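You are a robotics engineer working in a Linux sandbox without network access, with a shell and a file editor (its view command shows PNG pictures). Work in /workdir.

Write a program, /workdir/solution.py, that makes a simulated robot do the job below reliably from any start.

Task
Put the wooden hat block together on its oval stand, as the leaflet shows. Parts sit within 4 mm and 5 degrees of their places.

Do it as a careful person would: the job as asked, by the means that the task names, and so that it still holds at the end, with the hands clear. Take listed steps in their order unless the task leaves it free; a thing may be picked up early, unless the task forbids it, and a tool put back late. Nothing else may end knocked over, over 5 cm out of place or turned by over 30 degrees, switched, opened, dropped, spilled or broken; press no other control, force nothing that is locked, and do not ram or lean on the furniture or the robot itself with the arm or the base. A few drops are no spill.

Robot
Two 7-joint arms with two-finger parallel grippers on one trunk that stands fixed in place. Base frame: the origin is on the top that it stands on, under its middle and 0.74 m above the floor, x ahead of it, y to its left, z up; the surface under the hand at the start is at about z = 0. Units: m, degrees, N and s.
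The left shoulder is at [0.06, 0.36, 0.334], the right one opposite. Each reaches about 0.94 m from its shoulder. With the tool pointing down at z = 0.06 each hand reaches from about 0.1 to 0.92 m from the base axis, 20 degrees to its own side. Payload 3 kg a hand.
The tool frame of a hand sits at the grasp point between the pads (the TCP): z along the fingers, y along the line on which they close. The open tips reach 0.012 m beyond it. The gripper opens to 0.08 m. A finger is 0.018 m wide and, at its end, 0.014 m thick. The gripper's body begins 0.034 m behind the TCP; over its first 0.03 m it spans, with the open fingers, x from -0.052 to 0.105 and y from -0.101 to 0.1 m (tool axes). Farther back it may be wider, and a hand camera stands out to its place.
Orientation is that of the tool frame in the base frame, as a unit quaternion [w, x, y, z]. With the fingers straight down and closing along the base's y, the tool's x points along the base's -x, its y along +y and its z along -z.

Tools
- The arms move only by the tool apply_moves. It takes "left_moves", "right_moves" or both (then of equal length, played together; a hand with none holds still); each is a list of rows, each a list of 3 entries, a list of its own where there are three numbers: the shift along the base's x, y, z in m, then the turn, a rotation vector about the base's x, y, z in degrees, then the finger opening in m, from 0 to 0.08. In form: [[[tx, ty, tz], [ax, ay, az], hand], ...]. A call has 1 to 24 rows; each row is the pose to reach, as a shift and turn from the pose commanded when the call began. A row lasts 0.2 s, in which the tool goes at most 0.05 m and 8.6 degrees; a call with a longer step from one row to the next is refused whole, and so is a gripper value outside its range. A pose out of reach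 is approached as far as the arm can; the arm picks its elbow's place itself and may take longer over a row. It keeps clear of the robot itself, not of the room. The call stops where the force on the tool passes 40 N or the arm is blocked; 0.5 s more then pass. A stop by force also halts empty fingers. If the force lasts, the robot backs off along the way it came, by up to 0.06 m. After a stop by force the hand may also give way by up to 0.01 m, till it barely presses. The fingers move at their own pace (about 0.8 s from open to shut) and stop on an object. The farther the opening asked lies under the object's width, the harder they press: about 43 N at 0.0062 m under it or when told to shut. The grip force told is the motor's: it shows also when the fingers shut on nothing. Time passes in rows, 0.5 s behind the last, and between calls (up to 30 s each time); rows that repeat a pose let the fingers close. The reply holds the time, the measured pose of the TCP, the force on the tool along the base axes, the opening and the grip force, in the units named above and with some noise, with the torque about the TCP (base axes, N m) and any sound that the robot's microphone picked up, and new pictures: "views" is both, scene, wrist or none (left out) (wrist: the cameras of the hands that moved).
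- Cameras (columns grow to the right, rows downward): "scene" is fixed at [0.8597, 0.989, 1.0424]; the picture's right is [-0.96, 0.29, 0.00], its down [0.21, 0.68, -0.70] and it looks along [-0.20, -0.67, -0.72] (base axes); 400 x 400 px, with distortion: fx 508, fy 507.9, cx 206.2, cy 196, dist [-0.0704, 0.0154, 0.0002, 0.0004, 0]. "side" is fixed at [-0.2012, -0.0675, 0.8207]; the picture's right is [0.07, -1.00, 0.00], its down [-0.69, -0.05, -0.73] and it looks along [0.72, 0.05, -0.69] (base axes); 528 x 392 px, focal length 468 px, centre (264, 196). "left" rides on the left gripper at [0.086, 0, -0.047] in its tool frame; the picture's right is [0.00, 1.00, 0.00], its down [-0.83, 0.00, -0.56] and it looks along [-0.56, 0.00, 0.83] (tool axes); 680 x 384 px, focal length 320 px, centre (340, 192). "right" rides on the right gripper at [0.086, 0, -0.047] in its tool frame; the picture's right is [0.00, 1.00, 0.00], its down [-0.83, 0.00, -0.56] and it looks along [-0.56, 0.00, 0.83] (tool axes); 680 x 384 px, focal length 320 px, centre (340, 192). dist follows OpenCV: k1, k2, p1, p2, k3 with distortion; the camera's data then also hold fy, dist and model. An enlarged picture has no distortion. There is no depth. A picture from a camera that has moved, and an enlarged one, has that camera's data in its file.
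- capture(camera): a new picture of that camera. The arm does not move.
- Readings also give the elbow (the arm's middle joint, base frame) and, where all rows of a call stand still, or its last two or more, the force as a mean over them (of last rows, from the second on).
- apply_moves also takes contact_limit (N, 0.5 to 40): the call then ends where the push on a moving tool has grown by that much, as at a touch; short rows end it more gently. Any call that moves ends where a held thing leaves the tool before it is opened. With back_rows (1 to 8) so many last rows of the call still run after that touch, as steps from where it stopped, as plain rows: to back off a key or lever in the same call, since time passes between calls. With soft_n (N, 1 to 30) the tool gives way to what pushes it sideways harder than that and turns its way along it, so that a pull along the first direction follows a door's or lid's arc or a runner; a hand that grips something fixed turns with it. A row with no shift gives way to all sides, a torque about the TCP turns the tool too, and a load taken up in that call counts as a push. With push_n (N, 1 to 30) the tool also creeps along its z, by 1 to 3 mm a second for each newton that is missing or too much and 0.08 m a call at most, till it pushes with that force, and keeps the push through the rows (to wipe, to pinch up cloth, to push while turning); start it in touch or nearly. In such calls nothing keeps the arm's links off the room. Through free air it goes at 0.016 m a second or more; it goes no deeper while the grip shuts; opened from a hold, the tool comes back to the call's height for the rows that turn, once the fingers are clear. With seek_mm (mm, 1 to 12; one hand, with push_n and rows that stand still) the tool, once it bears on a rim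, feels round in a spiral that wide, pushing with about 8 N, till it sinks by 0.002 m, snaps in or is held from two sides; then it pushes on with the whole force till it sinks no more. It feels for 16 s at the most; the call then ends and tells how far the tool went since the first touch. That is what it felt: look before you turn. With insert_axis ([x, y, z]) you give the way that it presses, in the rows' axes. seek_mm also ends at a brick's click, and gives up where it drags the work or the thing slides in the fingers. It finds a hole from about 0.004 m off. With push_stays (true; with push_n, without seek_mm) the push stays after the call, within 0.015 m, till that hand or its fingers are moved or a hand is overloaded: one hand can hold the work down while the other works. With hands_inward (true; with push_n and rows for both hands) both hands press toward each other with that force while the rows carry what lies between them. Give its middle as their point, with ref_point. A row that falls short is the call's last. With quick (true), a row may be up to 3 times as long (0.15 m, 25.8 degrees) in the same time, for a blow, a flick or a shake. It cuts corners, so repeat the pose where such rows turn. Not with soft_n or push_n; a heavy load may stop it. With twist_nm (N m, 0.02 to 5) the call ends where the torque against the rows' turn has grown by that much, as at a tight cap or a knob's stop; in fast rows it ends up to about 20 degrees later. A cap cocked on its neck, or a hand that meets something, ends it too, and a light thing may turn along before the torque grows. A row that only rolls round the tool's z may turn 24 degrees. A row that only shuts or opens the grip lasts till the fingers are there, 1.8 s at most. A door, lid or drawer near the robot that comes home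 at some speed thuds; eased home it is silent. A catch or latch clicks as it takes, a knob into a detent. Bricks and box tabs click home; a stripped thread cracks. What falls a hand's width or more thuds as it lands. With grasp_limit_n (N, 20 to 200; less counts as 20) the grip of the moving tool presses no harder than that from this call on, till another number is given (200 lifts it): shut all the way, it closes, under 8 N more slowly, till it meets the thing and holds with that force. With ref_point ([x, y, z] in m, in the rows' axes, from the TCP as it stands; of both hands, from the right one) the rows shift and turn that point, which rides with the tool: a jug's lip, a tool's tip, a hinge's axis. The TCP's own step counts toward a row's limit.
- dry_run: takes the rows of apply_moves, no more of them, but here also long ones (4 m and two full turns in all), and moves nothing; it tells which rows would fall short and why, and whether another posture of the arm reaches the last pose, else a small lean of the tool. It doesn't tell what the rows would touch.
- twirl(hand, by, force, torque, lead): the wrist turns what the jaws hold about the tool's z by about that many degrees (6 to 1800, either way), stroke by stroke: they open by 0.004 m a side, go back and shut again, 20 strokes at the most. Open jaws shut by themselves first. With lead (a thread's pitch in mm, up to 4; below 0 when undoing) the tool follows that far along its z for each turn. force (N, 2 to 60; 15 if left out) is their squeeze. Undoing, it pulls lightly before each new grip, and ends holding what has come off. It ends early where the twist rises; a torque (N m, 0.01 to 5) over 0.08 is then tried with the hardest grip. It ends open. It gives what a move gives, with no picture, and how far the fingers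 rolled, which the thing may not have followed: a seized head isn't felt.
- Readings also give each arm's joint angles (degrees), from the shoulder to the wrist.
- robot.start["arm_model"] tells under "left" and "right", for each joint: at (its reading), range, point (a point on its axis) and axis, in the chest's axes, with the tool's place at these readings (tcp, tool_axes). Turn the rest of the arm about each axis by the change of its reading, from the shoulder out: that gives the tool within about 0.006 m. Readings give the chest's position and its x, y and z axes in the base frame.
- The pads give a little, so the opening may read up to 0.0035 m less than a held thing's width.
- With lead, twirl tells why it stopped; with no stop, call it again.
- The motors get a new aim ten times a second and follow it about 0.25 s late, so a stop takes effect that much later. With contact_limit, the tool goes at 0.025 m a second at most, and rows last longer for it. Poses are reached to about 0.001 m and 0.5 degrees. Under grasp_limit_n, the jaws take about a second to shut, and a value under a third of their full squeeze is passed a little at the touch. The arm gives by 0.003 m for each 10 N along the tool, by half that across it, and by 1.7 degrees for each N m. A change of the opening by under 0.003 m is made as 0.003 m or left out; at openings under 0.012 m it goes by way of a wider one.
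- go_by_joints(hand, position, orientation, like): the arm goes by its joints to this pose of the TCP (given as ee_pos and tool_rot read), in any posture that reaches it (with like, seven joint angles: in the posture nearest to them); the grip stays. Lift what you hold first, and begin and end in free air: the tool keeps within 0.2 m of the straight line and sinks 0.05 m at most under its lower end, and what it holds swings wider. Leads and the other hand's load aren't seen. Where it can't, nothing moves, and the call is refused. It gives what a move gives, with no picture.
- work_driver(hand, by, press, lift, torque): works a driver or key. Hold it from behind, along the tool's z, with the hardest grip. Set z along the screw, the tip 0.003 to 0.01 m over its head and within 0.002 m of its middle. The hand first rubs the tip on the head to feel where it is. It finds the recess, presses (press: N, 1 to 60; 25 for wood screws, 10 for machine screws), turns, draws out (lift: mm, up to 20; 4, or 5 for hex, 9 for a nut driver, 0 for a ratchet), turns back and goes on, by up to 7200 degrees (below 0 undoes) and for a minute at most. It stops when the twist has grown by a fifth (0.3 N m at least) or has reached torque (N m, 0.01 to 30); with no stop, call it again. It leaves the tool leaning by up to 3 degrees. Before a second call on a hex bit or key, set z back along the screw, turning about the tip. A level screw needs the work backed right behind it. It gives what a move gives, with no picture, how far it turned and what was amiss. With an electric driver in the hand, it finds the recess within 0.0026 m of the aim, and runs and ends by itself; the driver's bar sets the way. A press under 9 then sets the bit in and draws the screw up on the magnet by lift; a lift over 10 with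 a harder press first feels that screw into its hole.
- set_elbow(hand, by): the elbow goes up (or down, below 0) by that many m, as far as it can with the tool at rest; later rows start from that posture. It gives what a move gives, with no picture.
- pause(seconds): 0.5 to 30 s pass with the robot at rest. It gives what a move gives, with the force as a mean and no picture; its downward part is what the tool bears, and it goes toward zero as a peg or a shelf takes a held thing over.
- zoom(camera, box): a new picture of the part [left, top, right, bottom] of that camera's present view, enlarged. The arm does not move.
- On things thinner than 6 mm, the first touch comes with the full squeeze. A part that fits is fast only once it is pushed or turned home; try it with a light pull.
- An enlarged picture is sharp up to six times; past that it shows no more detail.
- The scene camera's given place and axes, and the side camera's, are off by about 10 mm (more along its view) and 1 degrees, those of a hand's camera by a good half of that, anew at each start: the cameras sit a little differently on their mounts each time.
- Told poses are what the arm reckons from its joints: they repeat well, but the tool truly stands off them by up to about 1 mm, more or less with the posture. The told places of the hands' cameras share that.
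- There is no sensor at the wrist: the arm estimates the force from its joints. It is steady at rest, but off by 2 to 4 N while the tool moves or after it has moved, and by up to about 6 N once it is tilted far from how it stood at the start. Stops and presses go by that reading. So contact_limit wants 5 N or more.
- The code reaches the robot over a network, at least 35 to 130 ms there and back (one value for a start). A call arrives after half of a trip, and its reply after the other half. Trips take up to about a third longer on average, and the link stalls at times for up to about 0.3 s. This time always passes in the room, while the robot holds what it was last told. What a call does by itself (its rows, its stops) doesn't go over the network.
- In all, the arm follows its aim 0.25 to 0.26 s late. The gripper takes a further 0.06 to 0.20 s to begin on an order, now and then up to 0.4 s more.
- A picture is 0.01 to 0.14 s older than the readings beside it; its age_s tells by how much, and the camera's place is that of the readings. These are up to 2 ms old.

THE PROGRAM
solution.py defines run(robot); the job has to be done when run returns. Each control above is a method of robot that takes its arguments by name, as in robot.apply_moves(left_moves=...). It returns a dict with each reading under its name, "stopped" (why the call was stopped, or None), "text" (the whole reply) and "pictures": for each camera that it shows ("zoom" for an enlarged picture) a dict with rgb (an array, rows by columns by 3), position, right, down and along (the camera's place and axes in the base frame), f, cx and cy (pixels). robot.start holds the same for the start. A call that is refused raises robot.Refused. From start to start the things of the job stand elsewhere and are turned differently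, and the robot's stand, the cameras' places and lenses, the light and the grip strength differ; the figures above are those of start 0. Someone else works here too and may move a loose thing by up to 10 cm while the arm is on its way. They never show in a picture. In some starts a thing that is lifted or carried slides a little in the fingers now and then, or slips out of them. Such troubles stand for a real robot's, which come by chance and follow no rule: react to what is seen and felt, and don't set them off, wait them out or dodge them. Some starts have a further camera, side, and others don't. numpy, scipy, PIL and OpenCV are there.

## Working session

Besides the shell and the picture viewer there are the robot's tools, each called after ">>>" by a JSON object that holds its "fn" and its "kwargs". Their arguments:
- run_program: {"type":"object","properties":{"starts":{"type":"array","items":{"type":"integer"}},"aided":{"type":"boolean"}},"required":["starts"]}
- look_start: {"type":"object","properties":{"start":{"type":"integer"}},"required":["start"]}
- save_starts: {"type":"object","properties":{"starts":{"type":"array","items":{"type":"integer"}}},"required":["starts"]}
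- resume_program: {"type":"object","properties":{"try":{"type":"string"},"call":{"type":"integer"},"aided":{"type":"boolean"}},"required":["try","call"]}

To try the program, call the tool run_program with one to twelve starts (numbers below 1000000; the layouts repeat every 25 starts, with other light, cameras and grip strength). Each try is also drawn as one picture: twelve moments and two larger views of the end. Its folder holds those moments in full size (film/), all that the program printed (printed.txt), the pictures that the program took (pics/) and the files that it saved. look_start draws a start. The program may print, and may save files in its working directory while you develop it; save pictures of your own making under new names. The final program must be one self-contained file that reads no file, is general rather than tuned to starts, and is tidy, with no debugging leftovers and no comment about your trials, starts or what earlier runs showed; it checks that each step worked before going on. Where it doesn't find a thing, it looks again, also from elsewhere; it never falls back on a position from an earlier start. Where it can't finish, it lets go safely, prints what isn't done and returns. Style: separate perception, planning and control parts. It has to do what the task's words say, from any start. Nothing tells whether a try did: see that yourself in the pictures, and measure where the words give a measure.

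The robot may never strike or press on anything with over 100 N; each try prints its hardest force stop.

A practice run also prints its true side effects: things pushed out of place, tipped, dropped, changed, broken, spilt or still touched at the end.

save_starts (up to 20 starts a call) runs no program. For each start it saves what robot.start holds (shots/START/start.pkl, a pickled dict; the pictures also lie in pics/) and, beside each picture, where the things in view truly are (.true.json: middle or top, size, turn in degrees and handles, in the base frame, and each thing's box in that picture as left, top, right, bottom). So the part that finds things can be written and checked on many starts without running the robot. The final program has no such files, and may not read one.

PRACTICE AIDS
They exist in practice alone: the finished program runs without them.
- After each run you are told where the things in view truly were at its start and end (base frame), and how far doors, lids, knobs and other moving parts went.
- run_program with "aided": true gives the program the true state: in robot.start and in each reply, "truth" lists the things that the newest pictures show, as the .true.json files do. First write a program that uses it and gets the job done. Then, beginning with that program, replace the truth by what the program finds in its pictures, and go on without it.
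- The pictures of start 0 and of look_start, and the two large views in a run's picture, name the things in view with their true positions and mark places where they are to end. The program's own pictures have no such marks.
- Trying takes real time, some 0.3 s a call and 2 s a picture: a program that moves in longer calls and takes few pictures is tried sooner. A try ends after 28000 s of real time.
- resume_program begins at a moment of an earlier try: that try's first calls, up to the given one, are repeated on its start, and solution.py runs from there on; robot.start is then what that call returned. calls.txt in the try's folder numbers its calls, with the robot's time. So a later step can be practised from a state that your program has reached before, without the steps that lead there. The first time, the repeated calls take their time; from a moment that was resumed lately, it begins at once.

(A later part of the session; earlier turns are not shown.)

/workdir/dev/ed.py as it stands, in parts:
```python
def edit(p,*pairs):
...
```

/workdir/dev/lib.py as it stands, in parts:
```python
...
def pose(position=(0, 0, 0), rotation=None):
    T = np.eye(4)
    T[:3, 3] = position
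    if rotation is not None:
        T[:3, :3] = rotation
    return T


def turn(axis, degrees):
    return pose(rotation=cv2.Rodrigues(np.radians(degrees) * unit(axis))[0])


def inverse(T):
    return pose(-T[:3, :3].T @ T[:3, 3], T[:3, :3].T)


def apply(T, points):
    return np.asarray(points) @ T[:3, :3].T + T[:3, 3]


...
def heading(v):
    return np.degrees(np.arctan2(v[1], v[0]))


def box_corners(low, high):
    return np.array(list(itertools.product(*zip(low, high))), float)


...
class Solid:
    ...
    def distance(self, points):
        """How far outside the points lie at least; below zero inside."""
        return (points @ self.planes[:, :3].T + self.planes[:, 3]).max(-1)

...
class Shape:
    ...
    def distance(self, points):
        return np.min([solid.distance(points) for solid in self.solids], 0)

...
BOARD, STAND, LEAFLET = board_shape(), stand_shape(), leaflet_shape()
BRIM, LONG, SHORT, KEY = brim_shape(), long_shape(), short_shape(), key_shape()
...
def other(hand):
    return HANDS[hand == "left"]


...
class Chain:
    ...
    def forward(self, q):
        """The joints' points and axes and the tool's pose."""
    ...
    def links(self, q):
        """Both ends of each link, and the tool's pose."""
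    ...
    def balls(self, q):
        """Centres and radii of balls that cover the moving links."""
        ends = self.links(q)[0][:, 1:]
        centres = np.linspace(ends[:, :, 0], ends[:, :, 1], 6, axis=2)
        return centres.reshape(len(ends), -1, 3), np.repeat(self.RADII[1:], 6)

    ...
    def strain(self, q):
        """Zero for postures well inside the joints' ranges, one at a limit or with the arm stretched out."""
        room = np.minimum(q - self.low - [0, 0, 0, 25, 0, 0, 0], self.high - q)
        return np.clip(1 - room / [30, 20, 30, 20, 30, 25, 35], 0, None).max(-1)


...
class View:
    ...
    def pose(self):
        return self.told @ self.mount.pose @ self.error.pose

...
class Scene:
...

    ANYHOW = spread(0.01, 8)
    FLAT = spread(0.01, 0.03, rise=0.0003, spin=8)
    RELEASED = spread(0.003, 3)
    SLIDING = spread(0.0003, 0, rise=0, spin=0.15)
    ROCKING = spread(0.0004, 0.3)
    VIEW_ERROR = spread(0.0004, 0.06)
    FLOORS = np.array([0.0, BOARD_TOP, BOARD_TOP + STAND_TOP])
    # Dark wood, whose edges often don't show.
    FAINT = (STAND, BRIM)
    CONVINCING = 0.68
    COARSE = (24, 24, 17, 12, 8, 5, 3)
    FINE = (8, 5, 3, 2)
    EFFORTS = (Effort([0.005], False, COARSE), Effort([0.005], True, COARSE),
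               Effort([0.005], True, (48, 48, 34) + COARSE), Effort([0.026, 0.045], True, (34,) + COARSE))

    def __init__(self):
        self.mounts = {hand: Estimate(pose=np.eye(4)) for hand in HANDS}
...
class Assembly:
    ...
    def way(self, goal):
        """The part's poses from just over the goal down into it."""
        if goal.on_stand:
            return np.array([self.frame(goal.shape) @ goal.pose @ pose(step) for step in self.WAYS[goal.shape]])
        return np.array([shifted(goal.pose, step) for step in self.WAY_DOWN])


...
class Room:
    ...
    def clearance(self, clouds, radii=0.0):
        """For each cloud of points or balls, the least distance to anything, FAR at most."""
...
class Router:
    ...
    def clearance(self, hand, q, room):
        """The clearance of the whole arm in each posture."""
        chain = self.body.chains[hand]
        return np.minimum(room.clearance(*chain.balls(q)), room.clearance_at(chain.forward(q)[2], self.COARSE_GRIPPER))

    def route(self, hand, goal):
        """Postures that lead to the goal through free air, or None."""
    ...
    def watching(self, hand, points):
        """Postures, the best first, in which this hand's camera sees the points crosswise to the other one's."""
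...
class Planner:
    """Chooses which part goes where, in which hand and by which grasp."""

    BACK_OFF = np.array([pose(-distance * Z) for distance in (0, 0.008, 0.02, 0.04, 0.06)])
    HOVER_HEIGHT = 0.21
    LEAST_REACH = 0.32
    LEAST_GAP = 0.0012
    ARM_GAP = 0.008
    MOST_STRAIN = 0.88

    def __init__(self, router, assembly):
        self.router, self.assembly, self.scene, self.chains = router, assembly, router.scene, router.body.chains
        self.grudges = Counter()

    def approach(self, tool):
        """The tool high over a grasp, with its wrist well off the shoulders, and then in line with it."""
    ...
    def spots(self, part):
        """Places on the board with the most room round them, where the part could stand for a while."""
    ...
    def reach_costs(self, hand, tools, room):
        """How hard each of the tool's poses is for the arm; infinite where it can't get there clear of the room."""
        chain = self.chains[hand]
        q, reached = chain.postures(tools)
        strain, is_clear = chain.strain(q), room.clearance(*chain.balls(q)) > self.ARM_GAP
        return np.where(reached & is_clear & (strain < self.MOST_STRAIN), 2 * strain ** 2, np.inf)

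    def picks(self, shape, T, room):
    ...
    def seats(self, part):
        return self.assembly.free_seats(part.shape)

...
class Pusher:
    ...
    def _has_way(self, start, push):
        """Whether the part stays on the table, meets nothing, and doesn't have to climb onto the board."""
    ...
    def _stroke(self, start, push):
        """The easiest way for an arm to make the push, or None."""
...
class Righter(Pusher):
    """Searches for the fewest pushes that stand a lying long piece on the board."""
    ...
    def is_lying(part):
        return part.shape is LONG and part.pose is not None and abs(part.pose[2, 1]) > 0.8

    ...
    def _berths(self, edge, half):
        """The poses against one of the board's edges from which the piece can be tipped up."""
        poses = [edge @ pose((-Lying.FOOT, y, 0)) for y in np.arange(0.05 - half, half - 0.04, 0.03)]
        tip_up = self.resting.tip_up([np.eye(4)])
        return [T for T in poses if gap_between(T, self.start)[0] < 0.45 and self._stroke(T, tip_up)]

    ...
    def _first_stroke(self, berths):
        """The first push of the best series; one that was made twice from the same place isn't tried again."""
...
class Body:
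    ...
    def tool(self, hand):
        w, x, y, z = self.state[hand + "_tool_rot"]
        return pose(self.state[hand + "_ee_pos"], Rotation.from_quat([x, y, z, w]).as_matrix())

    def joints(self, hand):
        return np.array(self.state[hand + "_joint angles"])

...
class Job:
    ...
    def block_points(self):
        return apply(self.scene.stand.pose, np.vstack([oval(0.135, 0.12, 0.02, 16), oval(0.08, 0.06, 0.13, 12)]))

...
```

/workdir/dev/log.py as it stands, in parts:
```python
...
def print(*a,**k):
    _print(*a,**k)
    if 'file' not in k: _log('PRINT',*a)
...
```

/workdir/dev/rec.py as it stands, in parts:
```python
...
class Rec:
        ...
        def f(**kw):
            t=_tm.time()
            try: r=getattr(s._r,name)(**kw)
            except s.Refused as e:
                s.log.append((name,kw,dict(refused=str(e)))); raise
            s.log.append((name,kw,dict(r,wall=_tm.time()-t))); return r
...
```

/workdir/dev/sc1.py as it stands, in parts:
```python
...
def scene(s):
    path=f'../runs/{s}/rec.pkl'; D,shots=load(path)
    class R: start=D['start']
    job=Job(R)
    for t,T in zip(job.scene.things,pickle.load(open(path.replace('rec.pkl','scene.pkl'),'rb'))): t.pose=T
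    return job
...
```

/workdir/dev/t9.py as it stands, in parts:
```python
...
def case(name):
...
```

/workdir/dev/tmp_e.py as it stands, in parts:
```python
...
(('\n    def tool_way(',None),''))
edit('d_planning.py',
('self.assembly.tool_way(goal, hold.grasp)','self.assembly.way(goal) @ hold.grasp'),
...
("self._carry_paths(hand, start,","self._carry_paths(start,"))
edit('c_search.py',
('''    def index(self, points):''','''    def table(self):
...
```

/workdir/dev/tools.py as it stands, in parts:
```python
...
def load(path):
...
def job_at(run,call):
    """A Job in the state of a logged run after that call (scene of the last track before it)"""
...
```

```bash
cd /workdir/dev; grep -n "STROKE\|NOTE" ../runs/038_start58/log.txt | cut -c1-150 | head -12; python - <<'E'
import pickle
D=pickle.load(open('../runs/038_start58/rec.pkl','rb'))
for c in (166,167,168,169,170): r=D['log'][c-1][2]; print(c,D['log'][c-1][0],r['left_ee_pos'],r['left_joint angles'],[l for l in r['text'].split('\n') if 'reach' in l])
E
```

```text
97:STROKE 167s [0.279, 0.383, 0.0] -6 CD left 6 [0.193, 0.435, 0.038] z[-0.1, -0.8, -0.6] => [0.292, 0.377, 0.025] -42
117:STROKE 14s [0.294, 0.368, 0.0] -28 CD right 6 [0.354, 0.312, 0.039] z[-0.3, -0.1, -1.0] => [0.276, 0.387, 0.025] -66
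136:STROKE 10s [0.273, 0.39, 0.0] -62 CD right 6 [0.302, 0.317, 0.039] z[-0.3, -0.1, -1.0] => [0.269, 0.416, 0.025] -100
155:STROKE 7s [0.269, 0.419, 0.0] -96 CD left 6 [0.15, 0.441, 0.038] z[-0.1, -0.8, -0.6] => [0.329, 0.412, 0.025] -96
159:PRINT NOTE 167 left hand out of reach, approached as far as the arm can: row 7 (row 7: the arm would meet the robot's body; short by 0.
161:PRINT NOTE 168 left hand out of reach, approached as far as the arm can: row 1 (row 1: the arm would meet the robot's body; short by 0.
164:PRINT NOTE 170 left hand out of reach, approached as far as the arm can: row 1 (row 1: the arm would meet the robot's body; short by 0.
177:STROKE 7s [0.269, 0.418, 0.0] -96 CD left 6 [0.15, 0.44, 0.038] z[-0.1, -0.8, -0.6] => [0.329, 0.412, 0.025] -96
181:PRINT NOTE 186 left hand out of reach, approached as far as the arm can: row 7 (row 7: the arm would meet the robot's body; short by 0.
183:PRINT NOTE 187 left hand out of reach, approached as far as the arm can: row 1 (row 1: the arm would meet the robot's body; short by 0.
186:PRINT NOTE 189 left hand out of reach, approached as far as the arm can: row 1 (row 1: the arm would meet the robot's body; short by 0.
199:STROKE 7s [0.269, 0.419, 0.0] -96 CD right 6 [0.259, 0.339, 0.036] z[-0.3, 0.4, -0.8] => [0.276, 0.478, 0.025] -96
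166 apply_moves [0.163, 0.5045, 0.21] [-65.6, -20.7, -2.8, 162.4, 11.3, 87.4, -19.7] []
167 apply_moves [0.1501, 0.4552, 0.0505] [-61.3, 8.8, -1.3, 170.0, 20.8, 50.9, -29.5] ["left hand out of reach, approached as far as the arm can: row 7 (row 7: the arm would meet the robot's body; short by 0.019 m and 0.0 degrees)"]
168 apply_moves [0.151, 0.4545, 0.0504] [-61.2, 8.8, -1.1, 170.1, 21.0, 50.8, -29.5] ["left hand out of reach, approached as far as the arm can: row 1 (row 1: the arm would meet the robot's body; short by 0.003 m and 0.0 degrees)"]
169 apply_moves [0.1554, 0.4535, 0.0503] [-60.8, 8.9, -0.5, 169.9, 21.9, 50.9, -29.3] []
170 apply_moves [0.1511, 0.4542, 0.0502] [-61.1, 8.8, -1.1, 170.1, 21.2, 50.7, -29.6] ["left hand out of reach, approached as far as the arm can: row 1 (row 1: the arm would meet the robot's body; short by 0.008 m and 0.0 degrees)"]
```

```bash
cd /workdir/dev; export OMP_NUM_THREADS=1; cat > t28.py <<'E'
from t9 import *
job=job_at(sys.argv[1],int(sys.argv[2])); h=job.hold; hand=other(h.hand); part=h.part
goal=min(job.planner.seats(part),key=lambda g:np.linalg.norm((job.assembly.way(g)[0]-part.pose)[:2,3]))
box=box_corners(part.shape.low,part.shape.high); points=np.vstack([apply(part.pose,box),apply(job.assembly.way(goal)[-1],box),job.block_points()])
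Q=job.router.watching(hand,points); print(len(Q),job.body.joints(hand),job.body.joints(h.hand),job.body.tool(hand)[:3,3])
room=job.router.room(hand); print('start clearance',job.router.clearance(hand,job.body.joints(hand)[None],room))
for q in Q[:12]: print(q.round(),job.body.chains[hand].forward(q)[2][0,:3,3],job.router.route(hand,q) is not None)
E
python t28.py 038_start56 173; grep -c "track 2v" ../runs/038*/log.txt; for f in ../runs/03[678]*/log.txt; do grep -B1 "^SEATED" $f | grep -c "track 1v" | tr '\n' ' '; done
```

```text
0 [-25.7 -33.3   0.5 137.8   0.2  75.5 -25.4] [  39.8   10.8    2.4  121.6   -1.5   47.8 -136.4] [ 0.4  -0.52  0.42]
start clearance [0.034]
../runs/038_start32/log.txt:22
../runs/038_start34/log.txt:25
../runs/038_start35/log.txt:22
../runs/038_start36/log.txt:25
../runs/038_start41/log.txt:25
../runs/038_start56/log.txt:12
../runs/038_start58/log.txt:24
../runs/038_start76/log.txt:14
0 0 0 0 0 0 4 0 0 0 0 0 0 0 0 4 0 0 0 0 0 6 0 4 
```

```bash
cd /workdir/dev; export OMP_NUM_THREADS=1; cat >> t28.py <<'E'
chain=job.body.chains[hand]; c,r=chain.balls(job.body.joints(hand)[None])
for s,T in room.solids:
    d=s.distance(apply(inverse(T),c[0]))-r
    if d.min()<.04: print('solid',apply(T,s.centre),d.min(),d.argmin(),c[0][d.argmin()])
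E
python t28.py 038_start56 173; grep -B1 "^SEATED" ../runs/038_start76/log.txt ../runs/036_start23/log.txt | grep "track" | cut -c1-60
```

```text
0 [-25.7 -33.3   0.5 137.8   0.2  75.5 -25.4] [  39.8   10.8    2.4  121.6   -1.5   47.8 -136.4] [ 0.4  -0.52  0.42]
start clearance [0.034]
solid [ 0.175 -0.046  0.133] 0.03375853944274003 0 [ 0.06  -0.36   0.334]
../runs/038_start76/log.txt-  track 1v 0.3s bo 126 98% 0.6 0
../runs/038_start76/log.txt-  track 1v 0.4s bo 414 99% 0.6 0
../runs/038_start76/log.txt-  track 2v 0.8s bo 557 99% 0.3 0
../runs/038_start76/log.txt-  track 2v 0.6s bo 305 99% 0.1 0
../runs/038_start76/log.txt-  track 1v 0.4s bo 518 97% 0.2 0
../runs/038_start76/log.txt-  track 2v 0.7s bo 323 97% 0.2 0
../runs/038_start76/log.txt-  track 2v 0.6s bo 701 99% 0.1 0
../runs/038_start76/log.txt-  track 1v 0.3s bo 564 99% 0.5 0
../runs/036_start23/log.txt-  track 2v 0.6s bo 1356 100% 0.2
../runs/036_start23/log.txt-  track 2v 0.7s bo 438 99% 0.2 0
../runs/036_start23/log.txt-  track 2v 1.4s bo 214 98% 0.2 0
../runs/036_start23/log.txt-  track 2v 1.2s bo 278 99% 0.2 0
../runs/036_start23/log.txt-  track 2v 0.8s bo 326 98% 0.1 0
../runs/036_start23/log.txt-  track 2v 0.8s bo 635 98% 0.3 0
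../runs/036_start23/log.txt-  track 2v 0.5s bo 528 99% 0.4 0
../runs/036_start23/log.txt-  track 2v 0.6s bo 1532 99% 0.5 
```

```bash
cd /workdir/dev; export OMP_NUM_THREADS=1 OPENBLAS_NUM_THREADS=1; python - <<'E'
from ed import edit
edit('b_models.py',
('''        """Centres and radii of balls that cover the moving links."""''','''        """Centres and radii of balls that cover the links, but for the shoulder, which stays where it is."""'''),
('''        return centres.reshape(len(ends), -1, 3), np.repeat(self.RADII[1:], 6)''','''        return centres.reshape(len(ends), -1, 3)[:, 2:], np.repeat(self.RADII[1:], 6)[2:]'''))
edit('c_search.py',
('''    # Dark wood, whose edges often don't show.
    FAINT = (STAND, BRIM)''','''    # Dark things, whose edges often don't show.
    FAINT = (BOARD, STAND, BRIM)'''))
edit('d_planning.py',
('''        strain, is_clear = chain.strain(q), room.clearance(*chain.balls(q)) > self.ARM_GAP
''','''        strain, is_clear = chain.strain(q), room.clearance(*chain.balls(q)) > self.ARM_GAP
        is_clear &= np.linalg.norm(np.reshape(tools, (-1, 4, 4))[:, :2, 3] - chain.shoulder[:2], axis=1) > self.OWN_BASE
'''),
('''    LEAST_REACH = 0.32
''','''    LEAST_REACH = 0.32
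    OWN_BASE = 0.14
'''))
E
python build.py; awk 'length>120' lib.py; python t28.py 038_start56 173 | head -5
(for s in 0 4 5; do python t20.py 038_start76:110 $s; done) > o1.txt 2>&1 &
cd /workdir/dev; export OMP_NUM_THREADS=1 OPENBLAS_NUM_THREADS=1; grep -A1 -m1 STROKE ../runs/038_start76/log.txt | cut -c1-60;  grep -A1 -m1 STROKE ../runs/038_start58/log.txt | cut -c1-60; (for s in 0 4 5; do python t20.py 038_start58:102 $s; done) > o2.txt 2>&1; wait; cat o1.txt o2.txt
```

```text
14 [-25.7 -33.3   0.5 137.8   0.2  75.5 -25.4] [  39.8   10.8    2.4  121.6   -1.5   47.8 -136.4] [ 0.4  -0.52  0.42]
start clearance [0.04]
[  8. -22.  -3. 141.  23.  61. -95.] [ 0.481 -0.265  0.35 ] True
[   6.   -6.   -1.  124.   22.   68. -109.] [ 0.553 -0.255  0.35 ] True
[ 13. -39.  -4. 155.  20.  56. -75.] [ 0.409 -0.255  0.35 ] True
STROKE 49s [0.321, 0.226, 0.0] 1 CD right 6 [0.324, 0.107, 0
#102 swing l [0.4, 0.52, 0.42]
STROKE 167s [0.279, 0.383, 0.0] -6 CD left 6 [0.193, 0.435, 
#106 swing r [0.4, -0.52, 0.42]
Still running in the background as job /tmp/bash_jobs.1000/792e94319401 (pid 11209).
```

```bash
cd /workdir/dev; cat o1.txt o2.txt
```

```text
038_start76:110 0: (32,23,1)r42 (32,28,1)r26 (32,35,4)r18 (31,35,-32)l26 (31,34,-43)r122 (26,38,-44)NONE146 FAIL 6
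038_start76:110 4: (32,23,1)r42 (32,28,2)r21 (31,34,3)r28 (30,40,8)l10 (31,39,-26)r26 (31,39,-63)r14 (31,42,-97)r8 (31,48,-95)l6 (37,48,-99)l5 (43,47,-97)l5 (42,44,-88)l4 UP 11
038_start76:110 5: (32,23,1)r42 (32,28,2)r18 (32,34,-1)r38 (32,41,-4)r17 (32,42,-45)r8 (30,44,-85)l6 (36,45,-86)l5 (43,45,-87)l4 UP 8
038_start58:102 0: (28,38,-6)l159 (29,37,-33)r14 (28,38,-71)r11 (28,41,-116)r12 (28,42,-102)r9 (30,48,-102)l9 (31,53,-99)l7 (36,52,-101)l7 (37,52,-88)l5 (43,52,-89)l4 UP 10
038_start58:102 4: (28,38,-6)l157 (29,37,-34)r14 (28,38,-74)r36 (28,39,-89)r25 (27,45,-95)l8 (33,44,-97)l14 (34,50,-92)l6 (34,53,-90)l5 (40,54,-94)l6 (43,53,-92)l4 (42,52,-90)l4 UP 11
038_start58:102 5: (28,38,-6)l160 (28,37,-27)r23 (31,42,-25)r20 (30,42,-63)l15 (29,41,-89)r8 (29,47,-87)l8 (29,53,-85)l6 (34,54,-86)l5 (40,55,-86)l5 (41,52,-94)l5 (43,52,-91)l4 UP 11
```

```bash
cd /workdir/dev; export OMP_NUM_THREADS=1 OPENBLAS_NUM_THREADS=1; cat > t29.py <<'E'
from t9 import *
job=case(sys.argv[1]); part=[p for p in job.scene.parts if Righter.is_lying(p)][0]; R=Righter(job.planner,part)
x,y,a=map(float,sys.argv[2:5]); Planner.OWN_BASE=float(sys.argv[5])
part.pose=pose((x,y,0))@turn(Z,a)@R.resting.rest; R=Righter(job.planner,part)
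for i,e in enumerate(R.edges): print('edge',i,[T[:2,3].round(2).tolist() for T in R._berths(*e)])
for k,push in enumerate(R.resting.slides):
    s=R._stroke(R.start,push); end=R.start@push.motion[-1]
    print(R.resting.spots[k//2],end[:2,3].round(2),round(heading(end[:3,0])),R._has_way(R.start,push),s and (s.hand,s.tools[0,:3,3]))
n=[0,0]; f=R._stroke
def g(*a): r=f(*a); n[0]+=1; n[1]+=bool(r); return r
R._stroke=g
for i,e in enumerate(R.edges):
    if b:=R._berths(*e):
        n[:]=0,0; t=time.time(); s=R._first_stroke(b); print('edge',i,s and (s.hand,apply(s.result,.048*Z)),n,f'{time.time()-t:.0f}s')
E
python t29.py 038_start76:110 .26 .38 -44 .14 > o1.txt & python t29.py 038_start76:110 .26 .38 -44 .13 > o2.txt; wait; cat o1.txt; tail -3 o2.txt
```

```text
edge 0 []
edge 1 []
edge 2 [[0.42, 0.44], [0.45, 0.44]]
edge 3 []
(0, 0) [0.28 0.36] -44 False None
(0, 0) [0.3  0.34] -44 False None
(0, -0.035) [0.26 0.38] -29 True None
(0, -0.035) [0.27 0.37] -8 True None
(0, 0.035) [0.26 0.38] -59 True ('left', array([0.225, 0.475, 0.038]))
(0, 0.035) [0.27 0.37] -80 True ('left', array([0.225, 0.475, 0.038]))
(90, 0) [0.28 0.4 ] -44 True None
(90, 0) [0.3  0.42] -44 True None
(-90, 0) [0.24 0.36] -44 False None
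(-90, 0) [0.22 0.34] -44 False None
(180, 0) [0.24 0.4 ] -44 False None
(180, 0) [0.22 0.42] -44 False None
(180, -0.02) [0.25 0.39] -28 True ('right', array([0.324, 0.334, 0.037]))
(180, -0.02) [0.24 0.39] -6 True ('left', array([0.335, 0.344, 0.032]))
(180, 0.02) [0.25 0.39] -60 True ('right', array([0.304, 0.309, 0.039]))
(180, 0.02) [0.25 0.4 ] -82 True None
(180, -0.055) [0.26 0.38] -29 True ('right', array([0.351, 0.36 , 0.037]))
(180, -0.055) [0.25 0.38] -9 True ('left', array([0.36 , 0.369, 0.032]))
(180, 0.055) [0.26 0.38] -59 True None
(180, 0.055) [0.26 0.39] -79 True None
edge 2 ('left', array([0.267, 0.368, 0.025])) [302, 72] 135s
(180, 0.055) [0.26 0.38] -59 True None
(180, 0.055) [0.26 0.39] -79 True None
edge 2 ('left', array([0.267, 0.368, 0.025])) [166, 43] 81s
```

```bash
cd /workdir; ls; ls src dev runs | head -150; grep -n "OWN_BASE\|MOST_TRIALS" src/*.py
```

```text
dev
pics
runs
shots
solution.py
src
start0
v
dev:
arc.sh
build.py
c8
e1.py
e2.py
e3.py
e4.py
e5.py
e6.py
e7.py
ed.py
fit1.py
fit2.py
fit3.py
ft.py
kin0.py
lc.sh
lg.sh
lib.py
log.py
mem.py
mk8.py
mkx.py
mont.py
o1.txt
o2.txt
pics.py
rec.py
sc1.py
shapes_fit.py
show.py
sol_016.py
src_016
src_019
src_022
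src_033
src_036
src_037pre
src_038
st1.py
sum.py
t1.py
t10.py
t11.py
t12.py
t13.py
t14.py
t15.py
t16.py
t17.py
t18.py
t19.py
t2.py
t20.py
t21.py
t22.py
t23.py
t24.py
t25.py
t26.py
t27.py
t28.py
t29.py
t3.py
t4.py
t5.py
t6.py
t7.py
t8.py
t9.py
t_kin.py
tmp_a.py
tmp_e.py
tools.py
x1.py
x2.py
x3.py
x4.py
x_sc.py
xlib.py

runs:
003_start9
004_start8
005_start9
006_start1
007_start8
008_start8
009_start8
010_start8
011_start0
011_start1
011_start10
011_start11
011_start2
011_start3
011_start4
011_start5
011_start6
011_start7
011_start8
011_start9
012_start12
012_start13
012_start15
012_start16
012_start17
012_start19
012_start21
012_start22
012_start23
012_start26
013_start2
014_start2
015_start0
015_start10
015_start3
015_start4
015_start5
015_start6
015_start7
015_start9
016_start0
016_start10
016_start11
016_start12
016_start13
016_start14
016_start15
016_start16
016_start17
016_start18
016_start4
016_start9
017_start18
018_start8
019_start10
019_start11
019_start12
019_start13
019_start14
019_start15
019_start8
019_start9
020_start12
021_start8
022_start1
022_start12
022_start8
src/d_planning.py:208:    OWN_BASE = 0.14
src/d_planning.py:293:        is_clear &= np.linalg.norm(np.reshape(tools, (-1, 4, 4))[:, :2, 3] - chain.shoulder[:2], axis=1) > self.OWN_BASE
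src/d_righting.py:215:    MOST_TRIALS = 400
src/d_righting.py:279:        for _ in range(self.MOST_TRIALS):
```

```bash
cd /workdir; sed -i 's/OWN_BASE = 0.14$/OWN_BASE = 0.133/' src/d_planning.py; sed -i 's/MOST_TRIALS = 400/MOST_TRIALS = 900/' src/d_righting.py; cat dev/build.py; wc -l src/*; cat src/a_geometry.py src/b_models.py
```

```text
import sys,glob
parts=sorted(glob.glob('/workdir/src/*.py'))
txt=''.join(open(p).read() for p in parts)
open('/workdir/dev/lib.py','w').write(txt)
if len(sys.argv)>1:
    for extra in sys.argv[1:]:
        if extra!='final': txt+='\n\n'+open('/workdir/dev/'+extra).read()
    open('/workdir/solution.py','w').write(txt)
   141 src/a_geometry.py
   281 src/b_models.py
   186 src/c_perception.py
   347 src/c_search.py
   150 src/d_grasps.py
   388 src/d_planning.py
   292 src/d_righting.py
    78 src/e_control.py
   368 src/f_job.py
  2231 total
import heapq
import itertools
from collections import Counter
from dataclasses import dataclass
from functools import cached_property

import cv2
import numpy as np
from scipy.linalg import block_diag
from scipy.spatial import ConvexHull, cKDTree
from scipy.spatial.transform import Rotation

# ======================================================================================
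# Geometry: poses are 4 x 4 matrices, lengths are in metres and angles in degrees
# ======================================================================================

X, Y, Z = np.eye(3)


def unit(v):
    v = np.asarray(v, float)
    return v / np.maximum(np.linalg.norm(v, axis=-1, keepdims=True), 1e-12)


def pose(position=(0, 0, 0), rotation=None):
    T = np.eye(4)
    T[:3, 3] = position
    if rotation is not None:
        T[:3, :3] = rotation
    return T


def turn(axis, degrees):
    return pose(rotation=cv2.Rodrigues(np.radians(degrees) * unit(axis))[0])


def inverse(T):
    return pose(-T[:3, :3].T @ T[:3, 3], T[:3, :3].T)


def apply(T, points):
    return np.asarray(points) @ T[:3, :3].T + T[:3, 3]


def shifted(T, shift):
    return pose(shift) @ T


def spun(T, centre, degrees, axis=Z):
    """T turned about an axis through the centre."""
    return pose(centre) @ turn(axis, degrees) @ pose(-centre) @ T


def nudged(T, twist):
    """T shifted by twist[:3] and turned about its own origin by twist[3:] (radians)."""
    return pose(T[:3, 3] + twist[:3], cv2.Rodrigues(np.asarray(twist[3:], float))[0] @ T[:3, :3])


def twist_between(A, B):
    """The twist that nudges A into B."""
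    return np.r_[B[:3, 3] - A[:3, 3], Rotation.from_matrix(B[:3, :3] @ A[:3, :3].T).as_rotvec()]


def gap_between(A, B):
    """Distance and angle from one pose to another."""
    twist = twist_between(A, B)
    return np.linalg.norm(twist[:3]), np.degrees(np.linalg.norm(twist[3:]))


def between(A, B, share):
    return nudged(A, share * twist_between(A, B))


def angle_between(a, b):
    return np.degrees(np.arccos(np.clip(unit(a) @ unit(b), -1, 1)))


def heading(v):
    return np.degrees(np.arctan2(v[1], v[0]))


def box_corners(low, high):
    return np.array(list(itertools.product(*zip(low, high))), float)


def passes_within(eye, points, centre, radius):
    """Which of the lines from the eye to the points come that near to the centre."""
    rays = points - eye
    reach = np.clip(rays @ (centre - eye) / (rays * rays).sum(1), 0, 1)
    return np.linalg.norm(eye + reach[:, None] * rays - centre, axis=1) < radius


class Solid:
    """A convex body, kept as its corners and its faces' planes."""

    def __init__(self, points):
        self.hull = ConvexHull(points)
        self.corners = self.hull.points[self.hull.vertices]
        planes = self.hull.equations
        self.planes = planes[np.unique(planes.round(4), axis=0, return_index=True)[1]]
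        self.centre = (self.corners.min(0) + self.corners.max(0)) / 2
        self.radius = np.linalg.norm(self.corners - self.centre, axis=1).max()

    def distance(self, points):
        """How far outside the points lie at least; below zero inside."""
        return (points @ self.planes[:, :3].T + self.planes[:, 3]).max(-1)

    def _crossing(self, origins, rays, grow=0.0):
        """At what share of each ray from its origin it enters the body, and at what it leaves."""
        height = origins @ self.planes[:, :3].T + self.planes[:, 3] - grow
        rate = rays @ self.planes[:, :3].T
        crossing = -height / np.where(np.abs(rate) < 1e-12, 1e-12, rate)
        return np.where(rate <= -1e-12, crossing, -np.inf).max(1), np.where(rate > -1e-12, crossing, np.inf).min(1)

    def entry(self, points, direction):
        """How far the points can go in that direction till the first one touches the body."""
        enter, leave = self._crossing(points, direction)
        return enter[enter < leave].min(initial=np.inf)

    def hides(self, eye, points, grow=0.0):
        """Which of the sight lines from the eye to the points pass through the body."""
        near = passes_within(eye, points, self.centre, self.radius + max(2 * grow, 0))
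        hidden = np.zeros(len(points), bool)
        if near.any():
            enter, leave = self._crossing(eye, points[near] - eye, grow)
            hidden[near] = np.maximum(enter, 0) < np.minimum(leave, 1)
        return hidden

    def skin(self, spacing):
        """Points all over the surface, about that far apart."""
        points = []
        for a, b, c in self.hull.points[self.hull.simplices]:
            n = int(np.ceil(max(np.linalg.norm(b - a), np.linalg.norm(c - a), np.linalg.norm(c - b)) / spacing * 1.5))
            i, j = np.nonzero(np.add.outer(np.arange(n + 1), np.arange(n + 1)) <= n)
            points.append(a + np.outer(i / n, b - a) + np.outer(j / n, c - a))
        return thinned(np.vstack([self.corners] + points), spacing)


def thinned(points, spacing):
    return points[np.sort(np.unique(np.round(points / spacing), axis=0, return_index=True)[1])]



# ======================================================================================
# Models: the things of the job and the robot
# ======================================================================================

class Shape:
    """A rigid thing, as convex solids that block and hide, and as edges that can be seen.

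    A loft is a stack of closed rings; a mark is a line on a face, with that face's normal.
    """

    def __init__(self, name, lofts, marks=(), rings_per_solid=None, marks_only=False):
        self.name = name
        edges = [] if marks_only else [self._loft_edges(np.array(loft, float)) for loft in lofts]
        for line, normal in marks:
            edges.append((np.stack([line[:-1], line[1:]], 1), np.tile(normal, (len(line) - 1, 2, 1))))
        self.ends, self.normals = (np.concatenate(column) for column in zip(*edges))
        bend = (self.normals[:, 0] * self.normals[:, 1]).sum(1)
        self.sharp = bend < 0.6
        self.sharp[len(bend) - sum(len(line) - 1 for line, _ in marks):] = True
        self.solids = []
        for loft in lofts:
            step = rings_per_solid or len(loft)
            self.solids += [Solid(np.vstack(loft[i:i + step + 1])) for i in range(0, len(loft) - 1, step)]
        self.corners = np.vstack([solid.corners for solid in self.solids])
        self.core = np.array([solid.corners.mean(0) for solid in self.solids])
        self.low, self.high = self.corners.min(0), self.corners.max(0)
        self.middle = (self.low + self.high) / 2

    @staticmethod
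    def _loft_edges(rings):
        beside = np.roll(rings, -1, 1)
        centres = rings.mean(1, keepdims=True)
        faces = unit(np.cross(beside[1:] - rings[:-1], rings[1:] - beside[:-1]))
        faces *= np.sign((faces * (rings[:-1] - centres[:-1])).sum())
        caps = unit(np.cross(rings - centres, beside - centres).sum(1, keepdims=True))
        caps *= np.sign((caps[0] * (centres[1] - centres[0])).sum())
        layers = np.concatenate([np.broadcast_to(-caps[:1], rings[:1].shape), faces,
                                 np.broadcast_to(caps[-1:], rings[:1].shape)])
        ends = [np.stack([rings[:-1], rings[1:]], 2), np.stack([rings, beside], 2)]
        normals = [np.stack([faces, np.roll(faces, 1, 1)], 2), np.stack([layers[:-1], layers[1:]], 2)]
        return tuple(np.concatenate([a.reshape(-1, 2, 3) for a in pair]) for pair in (ends, normals))

    def distance(self, points):
        return np.min([solid.distance(points) for solid in self.solids], 0)

    def hides(self, eye, points, grow):
        hidden = np.zeros(len(points), bool)
        if passes_within(eye, points, self.middle, np.linalg.norm(self.high - self.middle)).any():
            for solid in self.solids:
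                hidden |= solid.hides(eye, points, grow)
        return hidden

    @cached_property
    def skin(self):
        return thinned(np.vstack([solid.skin(0.01) for solid in self.solids]), 0.008)


def arc(a, b, z, angles):
    return np.c_[a * np.cos(angles), b * np.sin(angles), np.full(len(angles), z)]


def oval(a, b, z, count):
    return arc(a, b, z, np.arange(count) * 2 * np.pi / count)


def oblong(a, b, z):
    return np.array([[a, b, z], [-a, b, z], [-a, -b, z], [a, -b, z]])


def closed(ring):
    return np.vstack([ring, ring[:1]])


BOARD_TOP = 0.011
STAND_TOP = 0.0158
PEG = np.array([0.0635, 0.0784, 0.0])
PEG_TOP = 0.0377
BRIM_TOP = 0.030
BRIM_INSIDE = (0.0906, 0.0757)
BRIM_OUTSIDE = (0.1326, 0.1176)
CROWN_TOP = 0.1037
SLOT = (0.036, 0.025)
KNOB_RADIUS = 0.011

# Where each part's origin, the middle of its foot, lies on the stand.
SEATS = {"brim half": np.array([0.066, 0, 0]), "long crown piece": np.array([0, 0.05, 0]),
         "short crown piece": np.array([0.063, 0, 0]), "key piece": np.zeros(3)}


def crown_levels():
    """Half axes and height of the crown's oval, from its foot up over its shoulder."""
    shoulder = np.linspace(0, np.pi / 2, 8)
    return [(0.0899, 0.0748, 0.0)] + [(0.05 + 0.0399 * c, 0.0361 + 0.0387 * c, CROWN_TOP - 0.0336 * (1 - s))
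                                      for c, s in zip(np.cos(shoulder), np.sin(shoulder))]


def long_shape():
    rings = [arc(a, b, z, np.pi / 2 + np.arccos(SLOT[1] / b) * np.linspace(-1, 1, 21)) for a, b, z in crown_levels()]
    return Shape("long crown piece", [np.array(rings) - SEATS["long crown piece"]])


def short_shape():
    rings = [np.vstack([[SLOT[0], -SLOT[1], z], arc(a, b, z, np.arcsin(SLOT[1] / b) * np.linspace(-1, 1, 9)),
                        [SLOT[0], SLOT[1], z]]) for a, b, z in crown_levels()]
    return Shape("short crown piece", [np.array(rings) - SEATS["short crown piece"]])


def key_shape():
    block = [oblong(SLOT[0] - 0.002, SLOT[1] - 0.002, 0), oblong(*SLOT, 0.005), oblong(*SLOT, CROWN_TOP)]
    knob = [oval(r, r, z, 20) for r, z in ((KNOB_RADIUS, 0.111), (KNOB_RADIUS, 0.122), (KNOB_RADIUS - 0.002, 0.124))]
    return Shape("key piece", [block, knob])


def brim_shape():
    (ia, ib), (oa, ob) = BRIM_INSIDE, BRIM_OUTSIDE
    section = [(ia, ib, 0), (oa, ob, 0.0007), (oa, ob, 0.0116), (ia + 0.002, ib + 0.002, BRIM_TOP), (ia, ib, 0.028)]
    rings = np.stack([arc(*corner, np.linspace(-np.pi / 2, np.pi / 2, 49)) for corner in section], 1)
    holes = []
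    for side in (-1, 1):
        normal = unit(Z + 0.46 * unit([0.48, 0.88 * side, 0]))
        rim = closed(oval(0.0044, 0.0044, 0, 12))
        rim[:, 2] = 0.0232 - rim @ normal / normal[2]
        holes.append((rim + PEG * [1, side, 1] - SEATS["brim half"], normal))
    return Shape("brim half", [rings - SEATS["brim half"]], holes, rings_per_solid=4)


def stand_shape():
    plate = [oval(0.1367, 0.1217, z, 72) for z in (0.0018, STAND_TOP)]
    peg = np.array([oval(r, r, z, 12) for r, z in ((0.004, STAND_TOP), (0.004, PEG_TOP - 0.004), (0.002, PEG_TOP))])
    return Shape("stand", [plate] + [peg + PEG * [i, j, 1] for i in (-1, 1) for j in (-1, 1)])


def board_shape():
    felt = closed(oblong(0.4044, 0.1494, BOARD_TOP))
    return Shape("board", [[oblong(0.41, 0.155, z) for z in (0, BOARD_TOP)]], [(felt, Z)], marks_only=True)


# The leaflet's leaning page, and the ovals printed on it: middle and half axes.
PAGE = pose((0.0955, 0, 0)) @ turn(Y, 63) @ turn(Z, 90)
PRINTED_OVALS = ((0.1257, 0.0673, 0.058, 0.0528), (-0.0255, 0.063, 0.0685, 0.042), (-0.1506, 0.193, 0.0455, 0.0252))


def printed_ovals(scale=1.0):
    return [apply(PAGE, scale * oval(a, b, 0, 24) + [u, v, 0]) for u, v, a, b in PRINTED_OVALS]


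def leaflet_shape():
    ends = [[(0.0955, y, 0), (-0.0393, y, 0.2646), (-0.042, y, 0.2646), (-0.0965, y, 0)] for y in (-0.21, 0.21)]
    plan, hat, stand = printed_ovals()
    lines = [closed(plan), closed(printed_ovals(0.625)[0]), hat[12:], closed(stand)]
    return Shape("leaflet", [ends], [(line, PAGE[:3, 2]) for line in lines], marks_only=True)


BOARD, STAND, LEAFLET = board_shape(), stand_shape(), leaflet_shape()
BRIM, LONG, SHORT, KEY = brim_shape(), long_shape(), short_shape(), key_shape()
LEAFLET_ORDER = (BRIM, BRIM, LONG, LONG, SHORT, SHORT, KEY)

HANDS = ("left", "right")
FULL_OPENING = 0.08
CAMERA_ON_TOOL = pose((0.086, 0, -0.047)) @ turn(Y, -34.25) @ turn(Z, 90)
MAST = Solid(box_corners((-0.1, -0.06, 0), (0.03, 0.06, 0.9)))


def other(hand):
    return HANDS[hand == "left"]


class Gripper:
    """The gripper's surface in the tool frame, as one cloud of points for each convex piece."""

    FINGER = Solid([(x * half, y, z) for x in (-1, 1) for half, thick, z in
                    ((0.009, 0.0145, 0.012), (0.0105, 0.027, -0.021), (0.0105, 0.027, -0.034))
                    for y in (0, thick)]).skin(0.004)
    BODY = [Solid(corners).skin(0.009) for corners in (
        np.vstack([oblong(0.02, 0.1, -0.034), oblong(0.032, 0.103, -0.06), oblong(0.032, 0.103, -0.1)]),
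        box_corners((-0.052, -0.02, -0.075), (-0.03, 0.02, -0.04)),
        box_corners((0.07, -0.016, -0.078), (0.115, 0.016, -0.036)),
        box_corners((0.03, -0.01, -0.1), (0.09, 0.01, -0.06)))]

    @classmethod
    def fingers(cls, opening):
        return [(cls.FINGER + opening / 2 * Y) * [1, side, 1] for side in (-1, 1)]

    @classmethod
    def points(cls, opening):
        return np.vstack(cls.fingers(opening) + cls.BODY)


class Chain:
    """The kinematics of one arm. Every method works on many postures at once."""

    EASY = np.array([0.0, -10.0, 0.0, 130.0, 0.0, 62.0, 0.0])
    # Plinth, upper arm, forearm, the bulge on the forearm's inner side, wrist and flange.
    RADII = np.array([0.09, 0.072, 0.08, 0.055, 0.065, 0.058])
    BALL = 1.12 * unit([p for p in itertools.product((-1, 0, 1), repeat=3) if any(p)])

    def __init__(self, model, chest):
        self.zero = np.array(model["at"])
        self.low, self.high = np.array(model["range"]).T
        self.points = apply(chest, model["point"])
        self.axes = unit(model["axis"]) @ chest[:3, :3].T
        self.tool = chest @ pose(model["tcp"], Rotation.from_matrix(np.array(model["tool_axes"]).T).as_matrix())
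        self.shoulder = self.points[0]

    def forward(self, q):
        """The joints' points and axes and the tool's pose."""
        angles = np.radians(np.atleast_2d(q) - self.zero)
        T = np.tile(np.eye(4), (len(angles), 1, 1))
        points, axes = np.empty((2, len(angles), 7, 3))
        for j, (point, axis) in enumerate(zip(self.points, self.axes)):
            points[:, j] = T[:, :3, :3] @ point + T[:, :3, 3]
            axes[:, j] = T[:, :3, :3] @ axis
            K = np.cross(np.eye(3), axis)
            a = angles[:, j, None, None]
            step = np.zeros_like(T)
            step[:, :3, :3] = np.eye(3) + np.sin(a) * K + (1 - np.cos(a)) * (K @ K)
            step[:, :3, 3] = point - step[:, :3, :3] @ point
            step[:, 3, 3] = 1
            T = T @ step
        return points, axes, T @ self.tool

    def links(self, q):
        """Both ends of each link, and the tool's pose."""
        points, axes, T = self.forward(q)
        shoulder, upper, elbow, wrist = points[:, 0], points[:, 2], points[:, 3], points[:, 4]
        tcp, axis = T[:, :3, 3], T[:, :3, 2]
        back, outward = np.sign(self.shoulder[1]) * axes[:, 4:6].transpose(1, 0, 2)
        ends = [(shoulder * [1, 1, 0], shoulder), (shoulder, upper), (elbow + 0.13 * (upper - shoulder), wrist),
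                (wrist + 0.11 * back - 0.075 * outward, wrist - 0.06 * outward),
                (wrist, tcp - 0.207 * axis), (tcp - 0.22 * axis, tcp - 0.14 * axis)]
        return np.array(ends).transpose(2, 0, 1, 3), T

    def balls(self, q):
        """Centres and radii of balls that cover the links, but for the shoulder, which stays where it is."""
        ends = self.links(q)[0][:, 1:]
        centres = np.linspace(ends[:, :, 0], ends[:, :, 1], 6, axis=2)
        return centres.reshape(len(ends), -1, 3)[:, 2:], np.repeat(self.RADII[1:], 6)[2:]

    def clouds(self, q, opening):
        """The arm with its gripper in one posture, as a cloud of points for each convex piece."""
        (ends,), (T,) = self.links(q)
        return ([(pair[:, None] + radius * self.BALL).reshape(-1, 3) for pair, radius in zip(ends, self.RADII)]
                + [apply(T, cloud) for cloud in Gripper.fingers(opening) + Gripper.BODY])

    def follow(self, q, goals, rounds=12, ease=0.0):
        """Postures near q that reach the goals, and whether they do."""
        goals = np.reshape(goals, (-1, 4, 4))
        q = np.array(np.broadcast_to(q, (len(goals), 7)), float)
        for left in range(rounds, -1, -1):
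            points, axes, T = self.forward(q)
            spin = Rotation.from_matrix(goals[:, :3, :3] @ T[:, :3, :3].transpose(0, 2, 1)).as_rotvec()
            error = np.c_[goals[:, :3, 3] - T[:, :3, 3], 0.3 * spin]
            if not left:
                return q, np.linalg.norm(error, axis=1) < 0.002
            J = np.concatenate([np.cross(axes, T[:, None, :3, 3] - points), 0.3 * axes], 2)
            pull = np.radians(self.EASY - q) * [0, 0.5, 1, 0, 0.3, 0, 0] * ease * (left > 3)
            error = error - np.einsum("nji,nj->ni", J, pull)
            step = pull + (J @ np.linalg.solve(J.transpose(0, 2, 1) @ J + 2e-4 * np.eye(6), error[..., None]))[..., 0]
            step /= np.maximum(1, np.abs(step).max(1, keepdims=True) / 0.5)
            q = np.clip(q + np.degrees(step), self.low + 2, self.high - 2)

    def postures(self, goals):
        """For each goal the easy, elbow-up posture, and whether it reaches."""
        goals = np.reshape(goals, (-1, 4, 4))
        q = np.tile(self.EASY, (len(goals), 1))
        reach = goals[:, :3, 3] - 0.2 * goals[:, :3, 2] - self.shoulder
        ahead = self.forward(self.EASY)[2][0, :3, 3] - self.shoulder
        q[:, 0] = np.degrees(np.arctan2(reach[:, 1], reach[:, 0]) - np.arctan2(ahead[1], ahead[0])) * self.axes[0, 2]
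        _, axes, T = self.forward(q)
        quats = Rotation.from_matrix(goals[:, :3, :3] @ T[:, :3, :3].transpose(0, 2, 1)).as_quat()
        roll = np.degrees(2 * np.arctan2((quats[:, :3] * axes[:, 6]).sum(1), quats[:, 3]))
        middle = (self.low[6] + self.high[6]) / 2
        q[:, 6] = (roll - middle + 180) % 360 - 180 + middle
        return self.follow(q, goals, rounds=22, ease=0.4)

    def strain(self, q):
        """Zero for postures well inside the joints' ranges, one at a limit or with the arm stretched out."""
        room = np.minimum(q - self.low - [0, 0, 0, 25, 0, 0, 0], self.high - q)
        return np.clip(1 - room / [30, 20, 30, 20, 30, 25, 35], 0, None).max(-1)
```

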